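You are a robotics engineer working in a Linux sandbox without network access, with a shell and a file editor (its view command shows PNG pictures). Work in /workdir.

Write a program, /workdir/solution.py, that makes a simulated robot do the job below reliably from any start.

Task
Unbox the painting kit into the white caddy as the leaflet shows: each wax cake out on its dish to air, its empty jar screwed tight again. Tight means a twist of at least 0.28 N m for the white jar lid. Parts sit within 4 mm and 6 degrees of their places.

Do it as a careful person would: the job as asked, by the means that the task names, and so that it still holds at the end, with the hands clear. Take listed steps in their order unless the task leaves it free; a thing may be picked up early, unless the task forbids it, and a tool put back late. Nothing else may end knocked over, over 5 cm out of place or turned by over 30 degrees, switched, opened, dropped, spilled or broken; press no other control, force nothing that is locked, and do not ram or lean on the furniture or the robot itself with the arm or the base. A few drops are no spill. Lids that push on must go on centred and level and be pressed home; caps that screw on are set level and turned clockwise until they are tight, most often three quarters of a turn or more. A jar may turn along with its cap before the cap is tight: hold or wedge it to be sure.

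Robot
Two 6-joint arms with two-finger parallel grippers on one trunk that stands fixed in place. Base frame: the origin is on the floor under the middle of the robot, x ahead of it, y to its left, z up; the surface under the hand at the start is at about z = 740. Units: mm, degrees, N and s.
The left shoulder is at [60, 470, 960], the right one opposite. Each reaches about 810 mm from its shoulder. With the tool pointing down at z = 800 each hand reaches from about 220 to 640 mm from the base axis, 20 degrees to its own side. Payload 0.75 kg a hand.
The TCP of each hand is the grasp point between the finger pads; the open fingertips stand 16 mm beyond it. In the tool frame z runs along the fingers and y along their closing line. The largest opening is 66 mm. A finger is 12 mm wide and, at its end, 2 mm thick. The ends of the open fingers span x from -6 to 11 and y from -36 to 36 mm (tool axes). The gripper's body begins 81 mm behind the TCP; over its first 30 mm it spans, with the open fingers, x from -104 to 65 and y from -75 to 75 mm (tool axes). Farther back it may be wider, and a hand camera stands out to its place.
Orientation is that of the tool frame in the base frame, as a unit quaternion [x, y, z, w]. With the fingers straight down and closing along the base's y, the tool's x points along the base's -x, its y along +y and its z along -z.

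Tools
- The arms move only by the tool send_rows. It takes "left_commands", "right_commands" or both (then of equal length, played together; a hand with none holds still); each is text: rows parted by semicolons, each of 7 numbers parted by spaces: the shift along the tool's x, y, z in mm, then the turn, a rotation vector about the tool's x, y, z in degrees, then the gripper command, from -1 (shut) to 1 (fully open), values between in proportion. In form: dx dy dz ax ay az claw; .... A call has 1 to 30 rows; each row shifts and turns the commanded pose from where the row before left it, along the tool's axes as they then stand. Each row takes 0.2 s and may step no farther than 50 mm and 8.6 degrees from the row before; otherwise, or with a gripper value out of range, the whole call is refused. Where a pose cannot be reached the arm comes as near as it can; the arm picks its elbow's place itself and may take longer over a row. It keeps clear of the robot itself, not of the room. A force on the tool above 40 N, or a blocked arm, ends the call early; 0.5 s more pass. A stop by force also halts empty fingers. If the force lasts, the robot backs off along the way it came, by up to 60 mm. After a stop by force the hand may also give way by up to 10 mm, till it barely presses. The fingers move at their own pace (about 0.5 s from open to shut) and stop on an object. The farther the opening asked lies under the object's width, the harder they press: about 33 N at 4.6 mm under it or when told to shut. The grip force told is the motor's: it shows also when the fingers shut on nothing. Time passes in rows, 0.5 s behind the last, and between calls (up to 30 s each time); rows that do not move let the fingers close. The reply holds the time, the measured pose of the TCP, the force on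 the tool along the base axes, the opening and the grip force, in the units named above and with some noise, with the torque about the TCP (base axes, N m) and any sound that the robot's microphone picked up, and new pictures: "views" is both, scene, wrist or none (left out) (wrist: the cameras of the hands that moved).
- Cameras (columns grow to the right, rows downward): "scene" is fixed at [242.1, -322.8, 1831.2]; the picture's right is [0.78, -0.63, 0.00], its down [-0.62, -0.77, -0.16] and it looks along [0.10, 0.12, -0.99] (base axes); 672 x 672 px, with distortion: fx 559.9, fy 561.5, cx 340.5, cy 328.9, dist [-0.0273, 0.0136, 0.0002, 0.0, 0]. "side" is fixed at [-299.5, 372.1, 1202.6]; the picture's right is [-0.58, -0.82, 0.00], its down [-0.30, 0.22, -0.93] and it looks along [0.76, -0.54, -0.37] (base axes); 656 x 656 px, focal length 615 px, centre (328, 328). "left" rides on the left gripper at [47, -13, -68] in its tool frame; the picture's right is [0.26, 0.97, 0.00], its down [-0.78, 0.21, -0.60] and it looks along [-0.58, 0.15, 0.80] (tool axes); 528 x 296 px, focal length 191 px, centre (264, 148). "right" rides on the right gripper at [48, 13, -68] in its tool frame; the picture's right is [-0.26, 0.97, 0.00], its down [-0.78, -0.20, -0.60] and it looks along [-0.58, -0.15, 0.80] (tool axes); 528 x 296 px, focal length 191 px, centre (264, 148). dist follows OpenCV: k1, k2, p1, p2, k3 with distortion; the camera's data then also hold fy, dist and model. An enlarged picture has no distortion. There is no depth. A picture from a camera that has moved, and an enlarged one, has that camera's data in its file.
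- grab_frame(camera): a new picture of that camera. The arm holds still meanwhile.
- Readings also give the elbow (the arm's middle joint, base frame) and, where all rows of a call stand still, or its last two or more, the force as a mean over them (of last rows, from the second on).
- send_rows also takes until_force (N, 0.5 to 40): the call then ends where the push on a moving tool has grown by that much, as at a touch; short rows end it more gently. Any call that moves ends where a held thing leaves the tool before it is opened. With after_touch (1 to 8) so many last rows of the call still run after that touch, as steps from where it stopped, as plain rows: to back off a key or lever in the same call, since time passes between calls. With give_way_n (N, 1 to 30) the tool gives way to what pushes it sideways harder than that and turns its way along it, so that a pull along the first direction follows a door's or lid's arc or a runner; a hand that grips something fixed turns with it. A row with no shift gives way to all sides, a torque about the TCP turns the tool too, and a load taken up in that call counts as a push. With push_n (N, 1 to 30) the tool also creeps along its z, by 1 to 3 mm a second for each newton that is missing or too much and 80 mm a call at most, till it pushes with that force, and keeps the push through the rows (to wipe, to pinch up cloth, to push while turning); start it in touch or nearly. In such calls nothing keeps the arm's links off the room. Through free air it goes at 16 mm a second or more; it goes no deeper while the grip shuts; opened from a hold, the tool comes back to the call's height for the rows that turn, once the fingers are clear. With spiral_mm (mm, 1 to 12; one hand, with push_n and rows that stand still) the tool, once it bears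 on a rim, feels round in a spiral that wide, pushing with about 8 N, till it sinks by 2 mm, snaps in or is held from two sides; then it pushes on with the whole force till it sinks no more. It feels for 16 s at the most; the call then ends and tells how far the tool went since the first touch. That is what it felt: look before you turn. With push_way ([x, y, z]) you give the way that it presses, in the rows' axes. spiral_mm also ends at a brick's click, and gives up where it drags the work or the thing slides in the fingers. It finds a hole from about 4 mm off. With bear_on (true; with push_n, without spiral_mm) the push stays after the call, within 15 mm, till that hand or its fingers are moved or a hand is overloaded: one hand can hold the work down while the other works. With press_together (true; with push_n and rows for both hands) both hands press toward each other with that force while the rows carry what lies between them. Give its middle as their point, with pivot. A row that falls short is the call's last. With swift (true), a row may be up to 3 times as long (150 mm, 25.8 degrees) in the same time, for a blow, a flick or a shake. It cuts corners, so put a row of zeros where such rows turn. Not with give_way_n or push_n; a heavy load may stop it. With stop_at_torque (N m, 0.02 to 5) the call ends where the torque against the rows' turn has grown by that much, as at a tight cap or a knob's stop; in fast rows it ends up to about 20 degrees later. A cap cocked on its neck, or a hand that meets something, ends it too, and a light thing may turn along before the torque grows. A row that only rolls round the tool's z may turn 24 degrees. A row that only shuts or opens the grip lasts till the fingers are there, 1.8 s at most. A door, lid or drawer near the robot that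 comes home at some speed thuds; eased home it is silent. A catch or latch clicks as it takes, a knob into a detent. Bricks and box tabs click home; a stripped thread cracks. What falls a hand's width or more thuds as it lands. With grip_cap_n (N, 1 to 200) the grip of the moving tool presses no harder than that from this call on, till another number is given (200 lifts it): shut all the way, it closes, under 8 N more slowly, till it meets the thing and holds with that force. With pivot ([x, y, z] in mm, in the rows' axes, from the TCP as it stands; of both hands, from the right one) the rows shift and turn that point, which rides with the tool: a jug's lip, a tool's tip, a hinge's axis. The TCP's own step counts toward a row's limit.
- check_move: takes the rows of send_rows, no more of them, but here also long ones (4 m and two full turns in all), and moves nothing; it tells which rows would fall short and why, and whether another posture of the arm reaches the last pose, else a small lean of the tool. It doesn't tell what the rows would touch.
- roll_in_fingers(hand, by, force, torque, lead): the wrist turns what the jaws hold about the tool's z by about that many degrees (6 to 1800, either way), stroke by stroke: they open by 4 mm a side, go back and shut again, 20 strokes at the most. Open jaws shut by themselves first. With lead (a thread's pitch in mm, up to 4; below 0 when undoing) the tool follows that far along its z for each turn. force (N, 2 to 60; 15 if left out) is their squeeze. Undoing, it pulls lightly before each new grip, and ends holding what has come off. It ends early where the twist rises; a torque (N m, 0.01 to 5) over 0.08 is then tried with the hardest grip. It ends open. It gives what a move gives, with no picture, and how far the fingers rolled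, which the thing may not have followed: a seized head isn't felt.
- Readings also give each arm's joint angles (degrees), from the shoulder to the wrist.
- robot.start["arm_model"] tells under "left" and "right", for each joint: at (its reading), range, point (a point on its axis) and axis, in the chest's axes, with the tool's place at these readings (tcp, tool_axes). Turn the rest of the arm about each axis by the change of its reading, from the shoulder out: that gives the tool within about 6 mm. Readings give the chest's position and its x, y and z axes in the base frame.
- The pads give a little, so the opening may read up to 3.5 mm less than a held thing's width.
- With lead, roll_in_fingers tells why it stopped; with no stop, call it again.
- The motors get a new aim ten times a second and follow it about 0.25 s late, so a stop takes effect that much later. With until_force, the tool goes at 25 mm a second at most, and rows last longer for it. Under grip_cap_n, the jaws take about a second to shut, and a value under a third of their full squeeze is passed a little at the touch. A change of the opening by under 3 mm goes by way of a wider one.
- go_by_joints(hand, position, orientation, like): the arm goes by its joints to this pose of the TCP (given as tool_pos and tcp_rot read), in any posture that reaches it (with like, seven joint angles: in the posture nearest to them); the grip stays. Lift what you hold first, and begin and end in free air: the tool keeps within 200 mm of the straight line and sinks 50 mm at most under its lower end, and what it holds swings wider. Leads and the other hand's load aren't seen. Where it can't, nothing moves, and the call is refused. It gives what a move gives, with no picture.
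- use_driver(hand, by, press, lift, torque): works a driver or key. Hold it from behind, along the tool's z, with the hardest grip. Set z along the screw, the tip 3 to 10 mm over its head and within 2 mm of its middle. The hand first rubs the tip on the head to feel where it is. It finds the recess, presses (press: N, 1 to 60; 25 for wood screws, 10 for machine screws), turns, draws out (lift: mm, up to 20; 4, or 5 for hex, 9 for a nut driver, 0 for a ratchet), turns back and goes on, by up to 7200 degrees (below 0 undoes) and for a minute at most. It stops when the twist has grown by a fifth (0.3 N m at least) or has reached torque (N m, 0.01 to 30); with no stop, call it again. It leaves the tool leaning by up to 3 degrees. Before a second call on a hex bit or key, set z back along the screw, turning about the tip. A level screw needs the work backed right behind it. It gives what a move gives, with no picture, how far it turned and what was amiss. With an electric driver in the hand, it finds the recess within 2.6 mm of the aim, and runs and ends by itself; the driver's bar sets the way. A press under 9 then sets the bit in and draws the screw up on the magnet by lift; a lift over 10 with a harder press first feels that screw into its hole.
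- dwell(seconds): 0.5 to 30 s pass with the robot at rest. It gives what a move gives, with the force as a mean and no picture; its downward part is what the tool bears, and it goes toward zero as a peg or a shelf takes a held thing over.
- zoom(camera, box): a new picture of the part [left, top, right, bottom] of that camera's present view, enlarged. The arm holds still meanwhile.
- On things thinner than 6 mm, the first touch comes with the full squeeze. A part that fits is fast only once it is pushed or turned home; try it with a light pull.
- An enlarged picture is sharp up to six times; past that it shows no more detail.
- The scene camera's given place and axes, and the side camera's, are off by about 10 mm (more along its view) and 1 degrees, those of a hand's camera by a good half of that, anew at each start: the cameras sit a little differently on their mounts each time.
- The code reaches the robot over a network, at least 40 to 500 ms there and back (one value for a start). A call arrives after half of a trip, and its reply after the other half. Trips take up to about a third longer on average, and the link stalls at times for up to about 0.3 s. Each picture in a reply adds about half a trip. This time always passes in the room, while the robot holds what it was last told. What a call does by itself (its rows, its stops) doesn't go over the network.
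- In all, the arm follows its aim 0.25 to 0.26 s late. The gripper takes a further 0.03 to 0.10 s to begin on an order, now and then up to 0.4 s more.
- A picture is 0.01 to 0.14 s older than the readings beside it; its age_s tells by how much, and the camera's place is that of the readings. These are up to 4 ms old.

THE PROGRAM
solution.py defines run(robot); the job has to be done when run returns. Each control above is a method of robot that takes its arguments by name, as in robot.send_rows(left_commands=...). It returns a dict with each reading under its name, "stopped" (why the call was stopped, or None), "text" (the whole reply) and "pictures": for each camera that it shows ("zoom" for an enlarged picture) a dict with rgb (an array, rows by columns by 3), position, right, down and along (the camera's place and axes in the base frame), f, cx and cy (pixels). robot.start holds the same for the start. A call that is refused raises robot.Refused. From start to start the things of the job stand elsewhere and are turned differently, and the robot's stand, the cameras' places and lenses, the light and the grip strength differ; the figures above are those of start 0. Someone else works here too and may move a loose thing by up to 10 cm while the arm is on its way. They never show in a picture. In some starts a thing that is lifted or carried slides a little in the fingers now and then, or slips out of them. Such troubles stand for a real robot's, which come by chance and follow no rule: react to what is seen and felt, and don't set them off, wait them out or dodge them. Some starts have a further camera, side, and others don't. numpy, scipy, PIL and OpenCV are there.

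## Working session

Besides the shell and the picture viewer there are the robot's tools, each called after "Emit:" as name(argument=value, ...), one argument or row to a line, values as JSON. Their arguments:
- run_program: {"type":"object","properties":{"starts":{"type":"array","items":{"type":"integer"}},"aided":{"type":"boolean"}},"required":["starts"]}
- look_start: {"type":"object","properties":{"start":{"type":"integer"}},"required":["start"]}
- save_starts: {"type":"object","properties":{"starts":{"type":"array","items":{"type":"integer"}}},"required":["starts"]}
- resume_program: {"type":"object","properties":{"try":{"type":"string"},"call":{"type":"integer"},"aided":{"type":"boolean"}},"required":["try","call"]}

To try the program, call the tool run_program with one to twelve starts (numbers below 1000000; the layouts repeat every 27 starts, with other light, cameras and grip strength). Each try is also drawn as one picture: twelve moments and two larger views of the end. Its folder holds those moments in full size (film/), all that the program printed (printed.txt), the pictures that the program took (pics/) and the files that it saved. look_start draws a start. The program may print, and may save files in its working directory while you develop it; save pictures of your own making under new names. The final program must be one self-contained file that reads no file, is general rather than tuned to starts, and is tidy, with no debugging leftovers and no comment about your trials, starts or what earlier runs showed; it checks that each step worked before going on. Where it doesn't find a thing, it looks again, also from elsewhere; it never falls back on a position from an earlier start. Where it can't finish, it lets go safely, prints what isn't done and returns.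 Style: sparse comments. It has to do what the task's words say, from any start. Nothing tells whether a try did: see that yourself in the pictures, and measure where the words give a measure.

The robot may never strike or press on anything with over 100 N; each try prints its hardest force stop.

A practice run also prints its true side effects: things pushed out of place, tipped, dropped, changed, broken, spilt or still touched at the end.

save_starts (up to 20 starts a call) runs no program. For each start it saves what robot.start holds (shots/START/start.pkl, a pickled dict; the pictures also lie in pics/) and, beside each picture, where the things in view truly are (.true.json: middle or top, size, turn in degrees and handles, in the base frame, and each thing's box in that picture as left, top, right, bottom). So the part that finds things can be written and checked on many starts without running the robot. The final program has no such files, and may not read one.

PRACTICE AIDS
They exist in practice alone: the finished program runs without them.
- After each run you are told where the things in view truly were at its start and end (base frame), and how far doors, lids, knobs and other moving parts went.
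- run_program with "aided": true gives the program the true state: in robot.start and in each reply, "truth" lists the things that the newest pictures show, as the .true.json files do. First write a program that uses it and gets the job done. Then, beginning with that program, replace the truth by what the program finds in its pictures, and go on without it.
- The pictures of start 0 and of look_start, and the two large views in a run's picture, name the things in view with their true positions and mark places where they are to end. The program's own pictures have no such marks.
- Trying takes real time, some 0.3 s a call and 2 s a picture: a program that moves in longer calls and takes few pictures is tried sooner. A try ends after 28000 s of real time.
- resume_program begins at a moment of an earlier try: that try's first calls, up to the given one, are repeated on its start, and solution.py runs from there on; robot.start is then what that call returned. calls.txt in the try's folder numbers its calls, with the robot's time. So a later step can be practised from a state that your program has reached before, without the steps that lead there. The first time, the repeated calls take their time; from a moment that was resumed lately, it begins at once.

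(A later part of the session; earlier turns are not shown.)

```bash
cd /workdir; cat src/k_handling.py
```

```text
# ---------------------------------------------------------------- picking up and setting down

class Replan(Trouble):
    """Things are not quite as the plan took them to be."""


def parked(arm):
    return inverse(arm.side, Pose((50, 200 * arm.side, 980), about_z(-90 * arm.side) @ DOWN))


def joint_line(arm, goal):
    return [arm.q + (goal - arm.q) * share for share in eased(np.abs(goal - arm.q).max() / 5)]


class Handler:
    def __init__(self, rig, stock):
        self.rig, self.stock, self.planner, self.active = rig, stock, stock.planner, None

    def travel(self, arm, q):
        if q is None:
            raise Trouble("the %s arm cannot reach that far" % arm.name)
        for _ in range(2):
            if arm.adrift:
                arm.anchor()
            path = self.planner.route(arm, q)
            straight = [k for k, p in enumerate(path[:-1]) if abs(p[4]) < 9]
            first, last = (straight[0], straight[-1] + 1) if straight else (len(path), len(path))
            legs = (arm.follow, path[:first]), (lambda rest: arm.cross(rest[0]), path[last:]), (arm.follow, path[last + 1:])
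            stops = self.rig.stops
            if all(go(leg) for go, leg in legs if leg):
                return
            if self.rig.stops > stops:
                break
        raise Trouble("the %s arm was stopped on its way" % arm.name)

    def park(self):
        if self.active:
            self.travel(self.active, parked(self.active))
            self.active = None

    def use(self, arm):
        if self.active is not arm:
            self.park()
            self.active = arm
        for attempt in range(3):
            if arm.known:
                return
            self.calibrate(arm, attempt)
        if not arm.known:
            raise Trouble("the %s hand's camera does not show the caddy" % arm.name)

    def make_known(self, arm):
        if not arm.known:
            self.use(arm)

    def within_reach(self, arm, tool):
        """Joint angles for a tool pose, drawn toward the shoulder as far as need be."""
        inward = unit((self.rig.from_base(shoulder(arm.side)) - tool.p) * (1, 1, 0))
        return next(q for q in (arm.joints_for(tool.shifted(15 * k * inward)) for k in range(30)) if q is not None and q[2] > 45)

    def calibrate(self, arm, attempt):
        s = arm.side
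        self.travel(arm, self.within_reach(arm, Pose((-70 + 20 * attempt, (60 + 25 * attempt) * s, 960), about_z(-30 * s) @ DOWN)))
        views = []
        for opening in (40, OPEN):
            arm.grip(opening)
            views.append((arm.picture((144, 70, 384, 204)), arm.width))
        if not arm.learn_mount(views):
            return
        view = self.stock.look(arm)
        if view.fixed:
            arm.gain = arm.gain * self.rig.site.colour_gain([view])
            self.travel(arm, self.within_reach(arm, Pose((-110, 120 * s, 890), about_z(-80 * s) @ about_y(10) @ DOWN)))
            self.stock.look(arm)

    def peer(self, arm, point, tilt=26, turn=0):
        """A close view of a point, from the side of the arm's shoulder."""
        self.use(arm)
        arm.opening = OPEN
        R = about_z(heading(self.rig.from_base(shoulder(arm.side)) - point) + turn) @ about_y(tilt) @ DOWN
        self.travel(arm, self.within_reach(arm, Pose(vec(*point[:2], max(point[2] + 12, 770)) - R @ (-11, 0, 160), R)))
        return self.stock.look(arm)

    def nearer_arm(self, point):
        return min(self.rig.arms.values(), key=lambda arm: norm(self.rig.from_base(shoulder(arm.side)) - point))

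    def inspect(self, thing):
        """Takes a close look at a part and at what lies next to it."""
        view = self.peer(self.nearer_arm(thing.pose.p), thing.pose.p)
        self.examine(thing, view, 100)
        self.stock.review_neighbours(thing, view)

    def verify(self, thing, view=None):
        """Makes sure that a part is where it was left, if need be by views from other sides."""
        arm = self.active or self.nearer_arm(thing.pose.p)
        others = (self.peer(arm, thing.pose.p, tilt + 24 * thing.long, turn) for tilt, turn in ((30, 0), (22, 25), (22, -25)))
        for view in itertools.chain([view] if view else [], others):
            sighting = self.stock.seek(thing, view, 40)
            if sighting.quality > 0.55 and (sighting.shown > 0.35 or norm(sighting.pose.p - thing.pose.p) < 4):
                self.stock.note(thing, sighting)
                thing.placed = self.stock.is_home(thing)
                return
        thing.pose, thing.placed = None, False
        raise Trouble("the %s is not where it should be" % thing.name)

    def sweep(self, thing):
        """Searches the table with the hands' cameras."""
        for y, x in itertools.product((340, 170, 0, -170, -340), (-110, 110)):
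            point = vec(x, y, BOARD)
            finder = self.stock.finder(self.peer(self.nearer_arm(point), point), point)
            found = finder.find(thing, self.stock.places_near(point, 175), 6)
            if found and found[0].quality > 0.62:
                return self.stock.note(thing, found[0])

    def move(self, arm, target, step=12.0):
        if not arm.move(target, step):
            raise Trouble("the %s hand was stopped" % arm.name)

    def holds(self, arm, width):
        return max(width - 4.5, 0.4 * width) < arm.width < width + 1.2

    def pick(self, move):
        arm, thing, grip, tool = move.arm, move.thing, move.grip, move.pick.tool
        self.use(arm)
        arm.opening = move.pick.opening
        planned = thing.pose
        self.travel(arm, arm.joints_for(tool.shifted(way_in(tool) * hover_height(thing, planned, tool)), move.pick.q))
        for stage in range(2):
            view = self.stock.look(arm)
            again = self.stock.recheck(thing, view) if stage else None
            if again and again.level and again.quality > 0.55:
                self.stock.note(thing, again)
            elif not again or again.shown > 0.3:
                self.examine(thing, view, 10 if stage else 100)
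            if stage == 0 and self.stock.is_home(thing):
                thing.placed = True
                raise Replan("the %s is in its place already" % thing.name)
            self.confirm(thing, planned)
            tool = aligned(thing, thing.pose, grip.pose, tool)
            if stage == 0:
                over = tool.shifted(way_in(tool) * (hover_height(thing, planned, tool) - 21))
                self.move(arm, over)
                arm.settle(over, (1.3, 3.0, 1.5), PAD_POINT, 3)
                self.move(arm, tool, 5)
            if arm.settle(tool, (2.0, 2.0, 2.0) if stage == 0 else (1.1, 1.0, 1.5), PAD_POINT, 3) > 2 and stage:
                arm.settle(tool, (1.6, 1.5, 2.2), PAD_POINT, 3)
        arm.grip(0, thing.squeeze)
        if not self.holds(arm, grip.width):
            arm.grip(move.pick.opening)
            self.stock.lose(thing)
            raise Trouble("the fingers missed the %s" % thing.name)
        arm.load, arm.hold = thing, centred(thing, arm.pose.inv() * thing.pose, grip)
        arm.held_width, arm.origin, thing.placed = arm.width, thing.pose if thing.level else None, False
        thing.surprises, thing.doubted = 0, False
        way = self.planner.lift_way(thing, self.planner.obstacles(thing))[0]
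        self.move(arm, arm.pose.shifted(way * 30), 7)

    def nudge(self, cake):
        plan = self.planner.nudge(cake)
        if plan is None:
            raise Trouble("the fingers cannot get at the %s" % cake.name)
        (arm, tool, stroke), planned = plan, cake.pose
        self.use(arm)
        arm.opening = 0
        self.travel(arm, arm.joints_for(tool.shifted(30 * Z)))
        self.examine(cake, self.stock.look(arm), 100)
        self.confirm(cake, planned)
        tool = tool.shifted((cake.pose.p - planned.p) * (1, 1, 0))
        for height, within in ((9, (0.8, 2.0, 1.5)), (0, (1.5, 1.2, 2.0))):
            self.move(arm, tool.shifted(height * Z), 5)
            arm.settle(tool.shifted(height * Z), within, (PAD_X, 0, TIP), 4)
        self.move(arm, tool.shifted(stroke), 2)
        self.move(arm, tool.shifted(0.8 * stroke + 30 * Z), 6)
        self.inspect(cake)

    def confirm(self, thing, planned):
        """Calls a pick off if the part is not as planned; every other large change is first checked from above."""
        change = departure(thing, planned)
        if change > 20:
            thing.doubted = not thing.doubted
            if thing.doubted:
                thing.pose = None
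                raise Trouble("the %s has moved" % thing.name)
        if change > 3 + thing.surprises:
            thing.surprises += 1
            raise Replan("the %s is not where it was thought to be" % thing.name)

    def examine(self, thing, view, reach):
        sighting = self.stock.seek(thing, view, reach)
        if sighting.quality < 0.45:
            self.stock.lose(thing)
            raise Trouble("the %s is not to be seen" % thing.name)
        self.stock.note(thing, sighting)

    def still_holds(self, arm):
        return arm.width > arm.held_width - np.clip(0.25 * arm.held_width, 1.0, 8.0)

    def check_hold(self, arm, margin=0.3):
        """Looks where the hand is, and how the part sits in it; a slide must fit better by the margin to be believed."""
        thing = arm.load
        view = self.stock.look(arm)
        if not self.still_holds(arm):
            raise Trouble("the %s slipped out of the fingers" % thing.name)
        tool, around = view.tool, self.planner.obstacles(thing)
        pose = tool * arm.hold
        axes, pad = np.kron(np.eye(2), tool.R), Pose(tool(PAD_POINT))

        def fit(start, shift, lean):
            lever = np.eye(6)
            lever[:3, 3:] = np.radians(np.cross(np.eye(3), start.p - pad.p)).T
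            spread = lever @ axes * vec(shift, 0.2, shift, 0.6 * lean + 0.2, lean, 0.6 * lean + 0.2)
            return Sighting(thing, view, around, start, without_spin(thing, start.R, spread @ spread.T), 2.0 + shift)

        best = fit(pose, 0.5, 0.35)
        slides = ([pose.shifted(-h * way_in(tool)) for h in (2.5, 5, 7.5)], 0.7, 0.5, margin / 3), \
                 ([pad.nudged(np.r_[0, 0, 0, a * tool.R[:, 1]]) * pad.inv() * pose for a in (-10, -5, 0, 5, 10)], 0.7, 3, margin * 0.7), \
                 ([pose.nudged(axes @ vec(x, 0, z, 0, a, 0)) for x, z, a in SLIDES], 3, 4, margin)
        for starts, shift, lean, need in slides:
            if best.share < 0.97 - need:
                other = max((fit(s, shift, lean) for s in starts), key=lambda s: s.evidence)
                if other.share > best.share + need and other.evidence > best.evidence * (1 + need) + 2:
                    best = other
        if best.share > 0.4:
            arm.hold = tool.inv() * best.pose
        self.last_hold = best
        return view

    def place(self, move):
        arm, thing, goal = move.arm, move.thing, move.goal
        sink = thing.sink if move.final else 0.0
        down = -goal.R[2] * thing.depth(goal.R)

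        def tool_at(height):
            return aligned(thing, goal.shifted(Z * height), arm.hold.inv(), move.drop.tool)

        self.travel(arm, arm.joints_for(tool_at(sink + 24), move.drop.q))
        view = self.check_hold(arm)
        if move.final and not self.stock.caddy_stands(view):
            raise Trouble("the caddy is not where it was")
        for attempt in range(4):
            self.move(arm, tool_at(sink + 7), 7)
            self.check_hold(arm, 0.12 if attempt else 0.3)
            tips = min(tool_at(0)(finger_section(s, arm.width, 0))[:, 2].min() for s in (1, -1))
            last = max(0.3, goal(down)[2] + sink + 1.3 - tips)
            leeway = (thing.play, (sink - last) * min(thing.slack + 0.06 * attempt, 0.42)) if move.final else (2.0, 8.0)
            way_down = tool_at(last), arm.hold(down), sink - last, *leeway
            done = arm.ease_in(*way_down)
            on_rim = (arm.pose.p - tool_at(sink).p)[2] > -2.5
            if not done and sink > 4 and (attempt or on_rim and not thing.long) and self.still_holds(arm):
                arm.feel_in(-Z)
                done = arm.ease_in(*way_down)
            if done or not self.still_holds(arm):
                break
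            self.move(arm, tool_at(sink + 14), 7)
        else:
            raise Trouble("the %s does not go into its place" % thing.name)
        if last > 1:
            arm.settle(tool_at(last + 0.5), (3.0, 1.6, 4.0), arm.hold(down), 2)
        self.release(arm, move.drop.opening, goal)
        if thing.long and move.final:
            arm.grip(OPEN)
        self.verify(thing, self.stock.look(arm))

    def release(self, arm, opening, pose):
        thing = arm.load
        arm.grip(opening)
        arm.load, thing.pose, thing.level = None, aligned(thing, pose, Pose(), arm.pose * arm.hold), True
        self.move(arm, arm.pose.shifted(way_in(arm.pose) * hover_height(thing, pose, arm.pose)), 8)

    def report(self, trouble):
        print("Trying again:", trouble)

    @contextlib.contextmanager
    def regardless(self):
        try:
            yield
        except Trouble as trouble:
            self.report(trouble)

    def rise(self, arm, height):
        for step in (height, height / 3):
            try:
                return arm.move(arm.pose.shifted(way_in(arm.pose) * step), 8)
            except Trouble:
                continue

    def set_down(self, arm):
        """Puts what the hand holds back where it came from, or else on a free spot."""
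        thing = arm.load
        obstacles, grip = self.planner.obstacles(thing), Grip(Z, 0, 0, arm.width + 1)
        grip.pose = arm.hold.inv()
        spots = [s for lean in thing.leans[:1] + thing.lying for s in self.planner.free_spots(thing, obstacles, lean, True)]
        if arm.origin and self.planner.room_round(thing, arm.origin, self.planner.bodies(thing)) > 5:
            spots.append(arm.origin)
        stops = [(self.planner.stop(arm, thing, spot, grip, obstacles, 60), spot) for spot in spots]
        stops = [(stop.cost + 10 * (spot is not arm.origin), k, stop, spot) for k, (stop, spot) in enumerate(stops) if stop]
        if not stops:
            raise Trouble("there is no room to set the %s down" % thing.name)
        stop, spot = min(stops)[2:]
        self.place(Transfer(thing, arm, grip, stop, spot, stop, False))

    def back_off(self):
        """Leaves the working hand empty and clear of things."""
        arm = self.active
        for attempt in range(3):
            if arm is None or arm.load is None or not self.still_holds(arm):
                break
            with self.regardless():
                if arm.pose.p[2] < 850:
                    self.rise(arm, 30)
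                return self.set_down(arm)
        if arm is not None:
            if arm.load is not None and self.still_holds(arm):
                self.lower_till_touch(arm)
            if arm.load is not None:
                arm.load.pose, arm.load = None, None
            if arm.opening < arm.width + 1:
                arm.grip(arm.width + 10)
            self.rise(arm, 35)

    def lower_till_touch(self, arm):
        """Brings what the hand holds down on the board in front of the caddy."""
        part = arm.pose * arm.hold
        spot = self.rig.site.poses["caddy"]((-137, np.clip(part.p[1], -120, 120), max(part.p[2], 860)))
        with self.regardless():
            self.travel(arm, arm.joints_for(arm.pose.shifted(spot - part.p), arm.q))
        drop = (arm.pose * arm.hold)(arm.load.solids.skin(10))[:, 2].min() - BOARD
        with self.regardless():
            arm.move(arm.pose.shifted(-Z * drop), 5, free=False, until_force=6)

    def transfer(self, move):
        if isinstance(move.thing, Jar) and not move.thing.tight and move.grip.tilt < 60:
            return Screwing(self, move).run()
        self.pick(move)
        self.place(move)


PAD_POINT = (PAD_X, 0, TIP - 5)
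SLIDES = [(x, z, a) for x, z in ((0, 0), (5, 0), (-5, 0), (0, 5), (0, -4)) for a in (0, 12, -12)]


def departure(thing, planned):
    """How far a part has shifted or turned from where the plan had it, in millimetres and degrees alike."""
    turn = angle(thing.pose.R[:, 0], planned.R[:, 0]) if thing.period else 0.0
    return max(norm(thing.pose.p - planned.p), 0.75 * angle(thing.pose.R[:, 2], planned.R[:, 2]), 0.75 * min(turn, 180 - turn))


def centred(thing, hold, grip):
    """A part's pose in the tool frame once the fingers have squared it up."""
    meant = aligned(thing, Pose(), grip.pose, hold.inv()).inv()
    turn = swing(hold.R @ meant.R[1], Y)
    return Pose((hold.p[0], meant.p[1], hold.p[2]), turn @ hold.R)
```

```bash
cd /workdir; cat src/e_arm.py
```

```text
# ---------------------------------------------------------------- one arm: where it truly is, and how to move it

BASE, OFFSET, GIVE, STRETCH, PAD, MOUNT, LOCAL = (slice(a, b) for a, b in zip((0, 6, 12, 18, 20, 23, 29), (6, 12, 18, 20, 23, 29, 35)))
LOCAL_SPREAD = vec(0.7, 0.7, 0.7, 0.2, 0.2, 0.3)
MODEL_SPREAD = np.r_[14, 14, 3, 0.3, 0.3, 1.2, 1, 1, 1, 3, 2, 2, 0.01, 0.15, 0.3, 0.6, 0.8, 0.01, 0.7, 0.7, 0.6, 0.6, 0.6,
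                     7, 7, 7, 0.6, 0.6, 0.6, LOCAL_SPREAD]
OPEN = 66.0
LEARNING = vec(0.5, 0.5, 0.3, 0.4, 0.3, 0.4)
LEAST_MOVE = vec(0.03, 0.12, 0.1, 0.08, 0.06, 0.15)
REVERSAL = vec(1.5, 3.5, 2.5)
TOUCH = 3.5


class Arm:
    """The readings come from the motors; a Kalman filter fed by the hand's camera turns them into true poses."""

    def __init__(self, rig, name):
        self.rig, self.name, self.side = rig, name, SIDE[name]
        self.x, self.P = np.zeros(len(MODEL_SPREAD)), np.diag(MODEL_SPREAD ** 2)
        self.q, self.opening, self.cap = None, OPEN, None
        self.read(rig.robot.start)
        self.aim, self.way = self.q.copy(), np.zeros(6)
        self.lead = np.array([[-0.17, -1.8, -0.5, -0.15, -0.3, -0.15], [0.17, -0.4, -0.1, 0.15, 0.0, 0.15]])
        self.mount = self.told.inv() * View(rig.robot.start["pictures"][name]).told
        self.known, self.adrift, self.gain = False, True, 1.0
        self.load, self.hold, self.held_width, self.origin = None, None, 0.0, None

    def read(self, reply):
        key = self.name + "_"
        if key + "tool_pos" not in reply:
            return
        self.told = Pose(reply[key + "tool_pos"], Rotation.from_quat(reply[key + "tcp_rot"]).as_matrix())
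        self.width, self.force = reply[key + "gripper_width"], np.array(reply[key + "ft_force"])
        self.torque = np.array(reply[key + "ft_torque"])
        q = np.delete(np.array(reply[key + "joint angles"], float), 2)
        J = jacobian(self.side, q)
        q = q + np.linalg.solve(J.T @ J + 0.5 * np.eye(6), J.T @ self.told.minus(chain(self.side, q)[0]))
        if self.q is not None:
            keep = np.exp(-norm(J @ (q - self.q) * vec(1, 1, 1, 3, 3, 3)) / 150 - 0.002)
            self.x[LOCAL] *= keep
            self.P[LOCAL] *= keep
            self.P[:, LOCAL] *= keep
            self.P[LOCAL, LOCAL] += np.diag(LOCAL_SPREAD ** 2) * (1 - keep ** 2)
        self.q = q

    def true_pose(self, q, x=None):
        x = self.x if x is None else x
        tool = chain(self.side, q + x[OFFSET] + x[GIVE] * gravity_torques(self.side, q), x[STRETCH])[0] * Pose(x[PAD])
        pivot = Pose(shoulder(self.side))
        return (self.rig.from_base * pivot.nudged(x[BASE]) * pivot.inv() * tool).nudged(x[LOCAL])

    def camera_pose(self, x=None):
        x = self.x if x is None else x
        return self.true_pose(self.q, x) * self.mount.nudged(x[MOUNT])

    @property
    def pose(self):
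        return self.true_pose(self.q)

    def joints_for(self, pose, near=None, exact=True):
        """Joint readings at which the tool truly has this pose, or None."""
        pivot = Pose(shoulder(self.side))
        to_arm = (self.rig.from_base * pivot.nudged(self.x[BASE]) * pivot.inv()).inv()
        q = inverse(self.side, to_arm * pose * Pose(-self.x[PAD]), None if near is None else near + self.x[OFFSET])
        if q is None:
            return None
        q = q - self.x[OFFSET]
        for _ in range(2 * exact):
            J = jacobian(self.side, q + self.x[OFFSET])
            miss = pose.minus(self.true_pose(q))
            q = q + np.linalg.solve(J.T @ J + 0.002 * np.eye(6), J.T @ np.r_[to_arm.R @ miss[:3], to_arm.R @ miss[3:]])
        return q

    # -- seeing

    def picture(self, box=None):
        if box is None:
            pic = self.rig.call("grab_frame", camera=self.name)["pictures"][self.name]
        else:
            pic = self.rig.call("zoom", camera=self.name, box=[int(round(b)) for b in box])["pictures"]["zoom"]
        return self.place_view(View(pic, self.gain))

    def place_view(self, view):
        view.pose, view.tool, view.shade, view.caddy = self.camera_pose(), self.pose, 1.0, self.rig.site.poses["caddy"]
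        view.hidden = finger_mask(view, view.tool, self.width)
        return view

    def camera_slopes(self):
        now = self.camera_pose()
        return np.stack([self.camera_pose(self.x + 0.01 * d).minus(now) / 0.01 for d in np.eye(len(self.x))], 1)

    def absorb(self, H, change, cov):
        """Updates the filter, given the change and the remaining covariance of the quantity H x."""
        before = H @ self.P @ H.T
        gain = self.P @ H.T @ np.linalg.inv(before)
        self.x = self.x + gain @ change
        self.P = self.P - gain @ (before - cov) @ gain.T
        return gain

    def fix(self, view):
        """Corrects the hand's pose by the fixed things in a fresh view; tells whether that worked."""
        H = self.camera_slopes()
        spread = H @ self.P @ H.T
        site, fit = self.rig.site, None
        if self.known:
            doubt = np.sqrt(np.trace(spread[3:, 3:])) / 57 + np.sqrt(np.trace(spread[:3, :3])) / 120
            first = float(np.clip(1.5 * doubt * view.f, 3, 12))
            fit = site.fit_camera(view, spread, (first, 0.6 * first + 0.8, 2.5, 2))
        if fit is None or fit.share < 0.55:
            wide = site.search_camera(view, spread + np.diag(vec(3, 3, 3, 1, 1, 1) ** 2), 3.0 if self.known else 10.0)
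            if wide and wide.share > 0.6 and wide.count > 150:
                fit = site.fit_camera(view, spread, (2.5, 2), wide.x)
        good = fit is not None and fit.share >= 0.55 and fit.count >= (25 if self.known else 150)
        if good:
            seen = view.pose.nudged(fit.x)
            gain = self.absorb(H, fit.x, fit.cov)
            self.x = self.x + gain @ seen.minus(self.camera_pose())
            self.known = True
        self.place_view(view)
        return good

    def look(self, box=None):
        view = self.picture(box)
        view.fixed = self.fix(view)
        return view

    def learn_mount(self, views):
        """Finds the camera's place on the hand from the fingertips; views are (view, opening)."""
        mount = self.mount
        grid = np.arange(-19.5, 19.6, 1.5)
        shifts = np.stack(np.meshgrid(grid, grid, grid), -1).reshape(-1, 3)
        score = np.zeros(len(shifts))
        for view, width in views:
            view.hidden[:] = 0
            e = finger_edges(width, np.zeros(3), 12)[::3]
            light = cv2.GaussianBlur(np.clip(view.img.mean(2), 45, 110), (0, 0), 2)
            n, uv = image_normals(view, e, mount)[2], view.project(e.p[None] - shifts[:, None], mount)
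            score += (view.sample(uv + 5 * n, light) - view.sample(uv - 5 * n, light)).sum(1)
        x = np.r_[shifts[score.argmax()], 0, 0, 0]
        spread = self.P[MOUNT, MOUNT]
        for length, reaches in ((12, (12, 8, 6, 4)), (26, (6, 4, 3, 2, 2))):
            edges = [finger_edges(width, mount.p + x[:3], length) for _, width in views]
            fit = fit_edges(lambda x: [(v, e, mount.nudged(x), True) for (v, _), e in zip(views, edges)], x, spread, reaches,
                            self.x[MOUNT], noise=2.0)
            x = fit.x
        if fit.share > 0.55:
            self.absorb(np.eye(len(self.x))[MOUNT], x - self.x[MOUNT], fit.cov)
        return fit.share > 0.55

    # -- moving

    def rows(self, aims):
        """Rows that take the commanded pose through these joint angles."""
        rows, before = [], chain(self.side, self.aim)[0]
        for aim in aims:
            after = chain(self.side, aim)[0]
            step = before.inv() * after
            rows.append(" ".join("%.4f" % v for v in (*step.p, *rotvec(step.R), self.opening / 33 - 1)))
            before, self.aim = after, aim
        return {self.name + "_commands": ";".join(rows)}

    def leads(self, q):
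        """How far a command must run ahead of each joint to turn it backward or forward."""
        return self.lead * vec(1, max(gravity_torques(self.side, q)[1], 2.0) / 7.5, 1, 1, 1, 1)

    def aims_along(self, path):
        """Commands for a path of joint angles, and the way that each joint turns last."""
        aims, before, lead, way = [], self.q, self.aim - self.q, np.zeros(6)
        for q in path:
            moves = np.abs(q - before) > 0.9 * LEAST_MOVE
            way = np.where(moves, np.sign(q - before), way)
            low, high = self.leads(q)
            lead = np.where(way > 0, high, np.where(way < 0, low, np.clip(lead, 0.8 * low + 0.2 * high, 0.2 * low + 0.8 * high)))
            aim, last = np.clip(q + lead, Q_LOW + 0.5, Q_HIGH - 0.5), aims[-1] if aims else self.aim
            step = chain(self.side, aim)[0].minus(chain(self.side, last)[0])
            count = int(max(norm(step[:3]) / 46, norm(step[3:]) / 8.0)) + 1
            aims += [last + (aim - last) * (k + 1) / count for k in range(count)]
            before = np.where(moves, q, before)
        return aims, way

    def learn_leads(self, goal, way):
        for j in np.flatnonzero(way):
            self.lead[int(way[j] > 0), j] += LEARNING[j] * np.clip(goal[j] - self.q[j], -0.8, 0.8)
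        self.lead = np.clip(self.lead, -3.5, 1.5)
        middle = self.lead.mean(0)
        self.lead = np.array([np.minimum(self.lead[0], middle), np.maximum(self.lead[1], middle)])

    def jump(self, q):
        """Goes to joint angles in one call, if the robot finds a way; unlike rows, this sets the wrist's branch."""
        aim, self.way = np.clip(q + self.leads(q).mean(0), Q_LOW + 0.5, Q_HIGH - 0.5), np.zeros(6)
        pose = chain(self.side, aim)[0]
        try:
            reply = self.rig.call("go_by_joints", hand=self.name, position=pose.p.tolist(), like=np.insert(aim, 2, 0).tolist(),
                                  orientation=Rotation.from_matrix(pose.R).as_quat().tolist())
        except self.rig.robot.Refused:
            return False
        self.aim = self.q.copy() if reply["stopped"] else aim
        return not reply["stopped"]

    def cross(self, q):
        """Goes to joint angles that lie beyond a straight wrist, where rows must not roll it."""
        return self.jump(q) or self.follow([np.where((0, 0, 0, 1, 0, 1), self.q, q), q])

    def anchor(self):
        """Sets the commanded pose to where the arm stands, after the robot has changed it by itself."""
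        self.adrift = not self.jump(self.q)
        if self.adrift:
            self.aim = self.q.copy()

    def follow(self, path, free=True, **options):
        return self.rig.follow({self: path}, free, **options)

    def line(self, target, step=12.0, turn=4.0, start=None):
        """Joint angles along a straight line to a true pose."""
        q = self.q if start is None else start
        start = self.true_pose(q)
        gap = target.minus(start)
        path = []
        for share in eased(max(norm(gap[:3]) / step, norm(gap[3:]) / turn)):
            q = self.joints_for(start.toward(target, share), q)
            if q is None or (q < Q_LOW).any() or (q > Q_HIGH).any():
                raise Trouble("the %s arm cannot reach that far" % self.name)
            path.append(q)
        return path

    def move(self, target, step=12.0, **options):
        return self.follow(self.line(target, step), **options)

    def slopes(self, point):
        now = self.pose * Pose(point)
        return np.stack([(self.true_pose(self.q + 0.01 * d) * Pose(point)).minus(now) / 0.01 for d in np.eye(6)], 1)

    def creep(self, point, step, spread):
        """One short row that nudges a point of the tool; the big joints are reversed only where that is worth their play."""
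        weights = 1 / np.repeat(spread, (2, 1, 3))
        A, b = np.vstack([self.slopes(point) * weights[:, None], 0.3 * np.eye(6)]), np.r_[step * weights, np.zeros(6)]
        options = []
        for way in itertools.product((1, -1, 0), repeat=3):
            way = np.array(way)
            if (way != 0)[self.way[:3] != 0].all():
                fit = lsq_linear(A, b, (np.r_[np.where(way < 0, -9, -1e-6), -9, -9, -9], np.r_[np.where(way > 0, 9, 1e-6), 9, 9, 9]), "bvls")
                options.append((2 * fit.cost + REVERSAL @ (np.abs(way - self.way[:3]) / 2), len(options), fit.x, way))
        dq, way = min(options)[2:]
        way = np.r_[way, np.where(np.abs(dq[3:]) > 0.2, np.sign(dq[3:]), self.way[3:])]
        low, high = self.leads(self.q)
        taut = self.q + (low + high) / 2 + 0.375 * way * (high - low)
        aim, self.way = np.where((way != self.way) & (way * (taut - self.aim) > 0), taut, self.aim) + dq, way
        return self.rig.send(self.rows([aim]))

    def miss(self, target, point):
        return (target * Pose(point)).minus(self.pose * Pose(point))

    def settle(self, target, within=(0.6, 2.5, 1.0), point=(0, 0, 0), tries=6):
        """Trims the pose till a point of the tool is within tolerances sideways, in height and in angle."""
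        for attempt in range(tries + 1):
            miss = self.miss(target, point)
            error = max(norm(miss[:2]) / within[0], abs(miss[2]) / within[1], norm(miss[3:]) / within[2])
            if error < 1 or attempt == tries:
                return error
            if norm(miss[:3]) > 6:
                self.move(target, 5)
            else:
                self.creep(point, 0.9 * miss, 0.6 * np.array(within))

    def ease_in(self, target, point, depth, play, slack):
        """Lowers a point of the tool to a target that lies so deep in a hollow; tells whether it got there, but for the slack.

        It goes in short steps and steers all the while, so that a part that bears lightly on the rim slides in.
        """
        before, waits, stalls = NEVER, 0, 0
        for _ in range(45):
            miss, push = self.miss(target, point), self.force[2]
            left, inside = -miss[2], -miss[2] < depth - 2.5
            held, deep = push > TOUCH and before - left < 0.4, inside and depth > 10
            stalls = stalls + held if before - left < 1 else 0
            if left < 0.9 or (held and left < min(3.0, slack)):
                return True
            if stalls > (6 if inside else 3) or (held and push > (11 if deep else 7)):
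                break
            drop = 1.0 if held else min(left, 7.0 if inside else max(2.0, left - depth - 3))
            if inside and not deep and push > TOUCH and norm(miss[:2]) > play:
                drop = 0.0
            if depth - 0.5 < left < depth + 3.5 and norm(miss[:2]) > play and waits < 4:
                drop, waits = 0.2, waits + 1
            before = left
            if not self.creep(point, np.r_[np.clip(0.8 * miss[:2], -2.5, 2.5), -drop, 0.4 * miss[3:]], (0.4, 0.6 + drop / 8, 0.6)):
                break
        return -self.miss(target, point)[2] < slack

    def feel_in(self, way):
        """Lets the robot feel round for a hollow that lies this way."""
        tool_way = (self.pose.R.T @ way).round(4).tolist()
        self.rig.call("send_rows", **self.rows([self.aim]), push_n=3, spiral_mm=4, push_way=tool_way)
        self.anchor()

    def grip(self, opening, force=None):
        options = {} if force in (None, self.cap) else {"grip_cap_n": force}
        self.opening, self.cap = float(np.clip(opening, 0, OPEN)), force or self.cap
        self.rig.send(self.rows([self.aim]), **options)


def eased(steps):
    """Shares of a way of so many steps that starts and ends gently."""
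    count = int(np.ceil(steps))
    if count < 2:
        return [1.0]
    t = (np.arange(count + 2) + 1.0) / (count + 2)
    return 0.35 * t + 0.65 * (3 - 2 * t) * t * t


class Rig:
    """The robot, its two arms, and the way from the base frame to the work frame."""

    def __init__(self, robot):
        self.robot, self.from_base, self.site, self.arms, self.stops = robot, Pose(), Site(), {}, 0
        self.arms = {name: Arm(self, name) for name in SIDE}

    def call(self, control, **arguments):
        reply = getattr(self.robot, control)(**arguments)
        self.stops += bool(reply.get("stopped"))
        for arm in self.arms.values():
            arm.read(reply)
        return reply

    def send(self, rows, **options):
        reply = self.call("send_rows", **rows, **options)
        if reply["stopped"] or "out of reach" in reply["text"]:
            for arm in self.arms.values():
                arm.anchor()
            return False
        return True

    def follow(self, paths, free=True, **options):
        """Moves arms through their paths of joint angles; tells whether they went all the way."""
        plans = {arm: arm.aims_along(path) for arm, path in paths.items()}
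        count = max(len(aims) for aims, _ in plans.values())
        count += count > 6 and free
        for k in range(0, count, 30):
            rows = {}
            for arm, (aims, _) in plans.items():
                rows.update(arm.rows((aims + aims[-1:] * count)[k:min(k + 30, count)]))
            if not self.send(rows, **options):
                return False
        for arm, (_, way) in plans.items():
            arm.way = np.where(way, way, arm.way)
            if free:
                arm.learn_leads(paths[arm][-1], way)
        return True
```

```bash
cd /workdir; cat src/j_survey.py src/m_job.py src/z_main.py
```

```text
# ---------------------------------------------------------------- keeping track of where everything is

FOREIGN_CELL = 4.0
ZONE = np.mgrid[-225:226:2.5, -480:481:2.5, BOARD:BOARD + 1].reshape(3, -1).T


def misplacement(thing, pose, goal):
    """How far a part is from a goal: sideways, in height, and in angle."""
    turn = abs(wrap(heading(goal.R.T @ pose.R[:, 0]), thing.period)) if thing.period else 0.0
    at = Z * (thing.sink - thing.half)
    return vec(norm((pose(at) - goal(at))[:2]), abs(pose.p[2] - goal.p[2]), max(angle(pose.R[:, 2], Z), turn))


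class Inventory:
    def __init__(self, rig):
        self.rig, self.overhead = rig, Overhead(rig)
        self.things = [Cake("pink"), Cake("blue"), Jar(), Jar(), Tray(), Tray(), Tube("pink"), Tube("blue"),
                       Pen("pink"), Pen("blue"), Tweezers()]
        self.planner, self.zone, self.decoys = Planner(rig, self.things), ZONE, []

    def note(self, thing, sighting):
        thing.pose, thing.level = sighting.pose, sighting.level

    def lose(self, thing):
        """Takes a part as missing, and the place where it seemed to be as one that may deceive."""
        self.decoys.append((thing.name, thing.pose.p))
        thing.pose, thing.placed = None, False

    def places_near(self, point, reach):
        return self.zone[np.linalg.norm((self.zone - point)[:, :2], axis=1) < reach]

    def is_home(self, thing):
        at_goal = any((misplacement(thing, thing.pose, goal) < thing.bounds).all() for goal in thing.goals(self.rig.site))
        return at_goal and (not isinstance(thing, Jar) or thing.tight)

    def shows_caddy(self, view, share):
        edges = self.rig.site.edges(view, ["caddy"], 4)
        weight, seen = match_edges(view, edges, 1.5)[2:] if len(edges) else (np.zeros(0), np.zeros(0))
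        return (weight > 0.3).sum() > max(share * seen.sum(), 25)

    def caddy_stands(self, view):
        """Whether the caddy is still where it is believed to be, by a hand's view or else from above."""
        return self.shows_caddy(view, 0.65) or self.shows_caddy(self.overhead.close_up(self.rig.site.poses["caddy"](DECK * Z), 170), 0.28)

    def look(self, arm):
        """A view of the hand's camera, placed by the fixtures."""
        bodies = [t.body(arm.pose * arm.hold if t is arm.load else None) for t in self.things if t.pose is not None]
        self.rig.site.clutter = sum(bodies, Solids())
        return arm.look()

    def finder(self, view, point, *without):
        finder = Finder(view, self.rig.site, point)
        for thing in self.things:
            if thing.pose is not None and thing not in without and norm(thing.pose.p - point) < norm(view.pose.p - point) + 100:
                finder.add(thing)
        return finder

    def recheck(self, thing, view, doubt=1.5):
        """Fits a part where it is believed to be; in its hole, a long part may lean a little."""
        slack = (doubt, 0.5, 0.5, 1.5 * doubt) if thing.level else (1.5 * doubt, 2.5, 3, 4)
        around, starts, sunk = self.planner.obstacles(thing), [thing.pose], thing.sink > 20 and self.is_home(thing)
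        if sunk and thing.long:
            slack, mouth = (doubt, 0.5, 1.2, 3), Pose(thing.pose(Z * (thing.sink - thing.half)))
            starts += [mouth.nudged(np.r_[0, 0, 0, 3 * flat(a)]) * mouth.inv() * thing.pose for a in range(0, 360, 90)]
        best = max((Sighting(thing, view, around, s, spread_of(thing, s.R, *slack), 2 * doubt, thing.level) for s in starts),
                   key=lambda s: s.evidence + 2 * (s.start is thing.pose))
        if sunk and thing.colour and (best.quality > 0.45 or (best.shown < 0.3 and best.tint > 0.7)):
            best.quality = max(best.quality, 0.8)
        return best

    def seek(self, thing, view, reach):
        """The best fit of a part within reach of where it is believed to be; at a hollow, it may sit on the rim."""
        best = self.best_fit(thing, view, reach)
        goal = min(thing.goals(self.rig.site), key=lambda g: norm(g.p - best.pose.p))
        starts, spread, margin = thing.on_rim(goal)
        if starts and norm(goal.p - best.pose.p) < 18:
            around = self.planner.obstacles(thing)
            cocked = max((Sighting(thing, view, around, s, spread_of(thing, s.R, *spread), 2 * spread[0]) for s in starts),
                         key=lambda s: s.evidence)
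            if cocked.quality > 0.5 and cocked.evidence > margin * max(best.evidence, 5):
                return cocked
        return best

    def best_fit(self, thing, view, reach):
        best = self.recheck(thing, view)
        if best.quality > 0.75 and best.level:
            return best
        finder, axis, found = self.finder(view, thing.pose.p, thing), thing.pose.R[:, 2], []
        if not best.level and not finder.is_propped(thing, best.pose):
            best.quality, best.evidence = best.quality - 0.25, 0.6 * best.evidence
        if best.quality > 0.75:
            return best
        lean = min(thing.leans, key=lambda a: abs(a - angle(axis, Z)))
        for a in {lean, 180 - lean} & set(thing.leans):
            R = swing(axis, about_z(heading(axis)) @ about_y(a) @ Z) @ thing.pose.R
            found.append(finder.sight(thing, Pose(finder.resting(thing, thing.pose.p, R)[0], R), True, 6))
        if not thing.level:
            found.append(finder.sight(thing, thing.pose, False, 6))
        if max(s.quality for s in found + [best]) < 0.65:
            found += finder.find(thing, self.places_near(thing.pose.p, reach), 6)

        def merit(s):
            doubts = thing.level, not finder.is_propped(thing, s.pose), finder.overlap(thing, s.pose) > finder.overlap(thing, thing.pose) + 2.5
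            return s.quality - 0.3 * (s.evidence < 1.15 * best.evidence + 2) - (not s.level) * vec(0.1, 0.25, 0.25) @ doubts

        other = max(found, key=merit)
        return other if merit(other) > best.quality + 0.03 else best

    def review_neighbours(self, thing, view):
        for other in self.things:
            if other is not thing and other.pose is not None and not other.placed and norm(other.pose.p - thing.pose.p) < 90:
                sighting = self.seek(other, view, 15)
                if sighting.quality > 0.6 and sighting.shown > 0.6:
                    self.note(other, sighting)

    def track_fixtures(self, view):
        site = self.rig.site
        for name in ("caddy", "left carton", "right carton"):
            pose = site.poses[name]
            e = site.edges(view, [name]).moved(pose.inv())

            def fit_from(start, reaches):
                return fit_edges(lambda x: [(view, e.moved(pose * planar(*x)), None, True)], start, vec(30, 30, 8), reaches)

            fit = max((fit_from(np.zeros(3), r) for r in ((3, 2, 2), (14, 8, 4, 2, 2))), key=lambda f: f.count)
            if fit.share < 0.6:
                starts = np.mgrid[-96:97:16, -96:97:16, 0:1].reshape(3, -1).T
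                fit = fit_from(max((fit_from(s, (16, 6)) for s in starts), key=lambda f: f.count).x, (16, 12, 8, 4, 2, 2))
            if fit.share > 0.5 and norm(fit.x * (1, 1, 3)) > 0.8:
                site.poses[name] = pose * planar(*fit.x)
                for thing in self.things:
                    if thing.placed and name == "caddy":
                        thing.pose = site.poses[name] * pose.inv() * thing.pose

    def survey(self):
        """Finds every part in the view from above, both arms being parked; gives the placed parts that call for a closer look."""
        view, first = self.overhead.mosaic(), self.planner.foreign is None
        if first:
            self.overhead.refine(view)
        self.track_fixtures(view)
        view.caddy, sure = self.rig.site.poses["caddy"], []
        things = [t for t in self.things if all(t is not arm.load for arm in self.rig.arms.values())]
        for thing in things:
            if thing.pose is not None:
                sighting = self.recheck(thing, view)
                if sighting.quality < 0.5 and sighting.shown > 0.3 or norm(sighting.pose.p - thing.pose.p) > 3:
                    if not thing.placed or thing.sink < 20:
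                        thing.pose = None
                elif thing.placed:
                    sure.append(thing)
                elif sighting.quality > 0.7 and thing.level and thing.sink < 20:
                    self.note(thing, sighting)
        lost_jars = [t for t in things if isinstance(t, Jar) and t.pose is None]
        for jar in lost_jars:
            jar.tight = all(j.tight for j in lost_jars)
        for thing in things:
            for goal in self.planner.free_goals(thing) if thing.pose is None and not thing.long else ():
                sighting = Sighting(thing, view, self.planner.obstacles(), goal, spread_of(thing, goal.R, 1, 1, 1, 1), 2, True)
                if sighting.quality > 0.6:
                    self.note(thing, sighting)
        finder = self.finder(view, DECK * Z)
        for kind in (Tray, Pen, Tube, Cake, Tweezers, Jar):
            found = {}
            for thing in things:
                if isinstance(thing, kind) and thing.pose is None:
                    if thing.name not in found:
                        found[thing.name] = self.search(finder, thing)
                    if found[thing.name]:
                        self.note(thing, found[thing.name].pop(0))
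                        finder.add(thing)
        for thing in things:
            thing.placed = thing.pose is not None and self.is_home(thing) and (thing.placed or not thing.long)
        self.planner.foreign = self.foreign_map(view, finder.around)
        if first:
            self.zone = ZONE[self.planner.within_foreign(ZONE) < -4]
        return [thing for thing in things if thing.placed and thing not in sure]

    def search(self, finder, thing):
        """The believable sightings of a missing part, the best first."""
        twins = [t.pose.p for t in self.things if t.name == thing.name and t.pose is not None]
        found = [s for s in finder.search(thing, self.zone) if all(norm(s.pose.p - p) > 12 for p in twins)]
        for s in found:
            s.quality -= 0.1 * sum(name == thing.name and norm(s.pose.p - p) < 12 for name, p in self.decoys)
        return sorted((s for s in found if s.quality > 0.55), key=lambda s: -s.quality)

    def foreign_map(self, view, known):
        """For each spot round the board, how deep it lies within things that are neither the table nor the kit."""
        grid = np.mgrid[-FIELD[0]:FIELD[0]:FOREIGN_CELL, -FIELD[1]:FIELD[1]:FOREIGN_CELL, TABLE:TABLE + 1].transpose(1, 2, 3, 0)[:, :, 0]
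        uv = view.project(grid)
        light = np.log(cv2.GaussianBlur(view.img.mean(2), (0, 0), 1.2) + 10)
        sharp = cv2.blur((np.hypot(*np.gradient(light)) > 0.022).astype(np.float32), (9, 9))
        odd = (view.sample(uv, sharp) > 0.2) & (grid[..., 0] > -200) & (view.sample(uv, cv2.blur(view.hidden, (25, 25))) == 0)
        odd[odd] = ~known[known.half[:, 2] < 65].hides(grid[odd] + 3 * Z, view.pose.p, -9)
        labels = ndimage.label(ndimage.binary_dilation(odd, iterations=2))[0]
        odd &= np.bincount(labels.ravel())[labels] > 150
        return FOREIGN_CELL * (ndimage.distance_transform_edt(ndimage.distance_transform_edt(~odd) < 16) - 16)


# ---------------------------------------------------------------- the job

class Job:
    def __init__(self, robot):
        self.rig = Rig(robot)
        self.stock = Inventory(self.rig)
        self.hands = Handler(self.rig, self.stock)

    def begin(self):
        arms = self.rig.arms.values()
        for arm in arms:
            arm.anchor()
        if not any(self.rig.follow({arm: joint_line(arm, parked(arm)) for arm in arms}) for _ in range(2)):
            raise Trouble("the arms could not clear the view")
        if not any(self.stock.overhead.locate() for _ in range(3)):
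            raise Trouble("the caddy is not to be seen")
        self.stock.survey()
        self.rig.from_base = self.stock.overhead.base_frame()

    def survey(self):
        self.hands.park()
        for thing in self.stock.survey():
            with self.hands.regardless():
                self.hands.verify(thing)

    def attempt(self, step, *arguments):
        """Runs a step; if it fails, frees the hands and looks at everything afresh."""
        try:
            step(*arguments)
            return True
        except Replan as trouble:
            self.hands.report(trouble)
            return True
        except (Trouble, self.rig.robot.Refused) as trouble:
            self.hands.report(trouble)
            self.hands.back_off()
            self.survey()
            return False

    def advance(self, thing):
        move = self.stock.planner.next_transfer(thing)
        if move is None:
            self.hands.inspect(thing)
            move = self.stock.planner.next_transfer(thing)
        if move is not None:
            self.hands.transfer(move)
        elif isinstance(thing, Cake):
            self.hands.nudge(thing)
        else:
            raise Trouble("there is no way to take the %s to its place" % thing.name)

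    def set_aside(self, thing):
        move = self.stock.planner.aside(thing, thing.pose.p) or self.stock.planner.next_transfer(thing)
        if move is None:
            raise Trouble("there is no way to lift the %s" % thing.name)
        self.hands.transfer(move)

    def uncover(self, cake):
        """Looks for a cake under the trays that lean and in the jars."""
        trays, jars = ([t for t in self.stock.things if isinstance(t, kind)] for kind in (Tray, Jar))
        for cover in trays + jars:
            if cake.pose is None and cover in trays and cover.pose is not None and not cover.placed:
                self.attempt(self.hands.inspect, cover)
            for _ in range(3):
                suspect = not cover.level if cover in trays else not cover.tight
                if cake.pose is None and cover.pose is not None and suspect and self.attempt(self.set_aside, cover):
                    self.survey()

    def find(self, thing):
        """Looks for a missing part from above, then where it would not show from there, then all over from close by."""
        self.survey()
        if isinstance(thing, Cake):
            self.uncover(thing)
        elif thing.pose is None and thing.long:
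            thing.pose, thing.level = thing.goals(self.rig.site)[0], True
            self.attempt(self.hands.verify, thing)
        if thing.pose is None:
            self.attempt(self.hands.sweep, thing)

    def put_away(self, thing):
        failures = 0
        for _ in range(12):
            if thing.pose is None:
                self.find(thing)
            if thing.placed or thing.pose is None or failures > 3:
                return
            failures += not self.attempt(self.advance, thing)

    def run(self):
        """Goes by the leaflet's order and checks each of its steps from above; a second pass takes up what is left."""
        self.begin()
        things = self.stock.things
        for _ in range(2):
            rounds = dict.fromkeys(things, 2)
            while any(rounds[t] and not t.placed for t in things):
                thing = next(t for t in things if rounds[t] and not t.placed)
                rounds[thing] -= 1
                self.put_away(thing)
                if not any(rounds[t] and not t.placed for t in things if type(t) is type(thing)):
                    self.survey()

    def let_go(self):
        for step in (self.hands.back_off, self.hands.park):
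            try:
                step()
            except (Trouble, self.rig.robot.Refused) as trouble:
                print("Could not clear the hand:", trouble)


def run(robot):
    job = Job(robot)
    try:
        job.run()
    except (Trouble, Defeat, robot.Refused) as trouble:
        print("Giving up:", trouble)
    finally:
        job.let_go()
    left = [thing.name for thing in job.stock.things if not thing.placed]
    print("Not done: " + ", ".join(left) if left else "All parts are in the caddy, and both lids are tight.")
```

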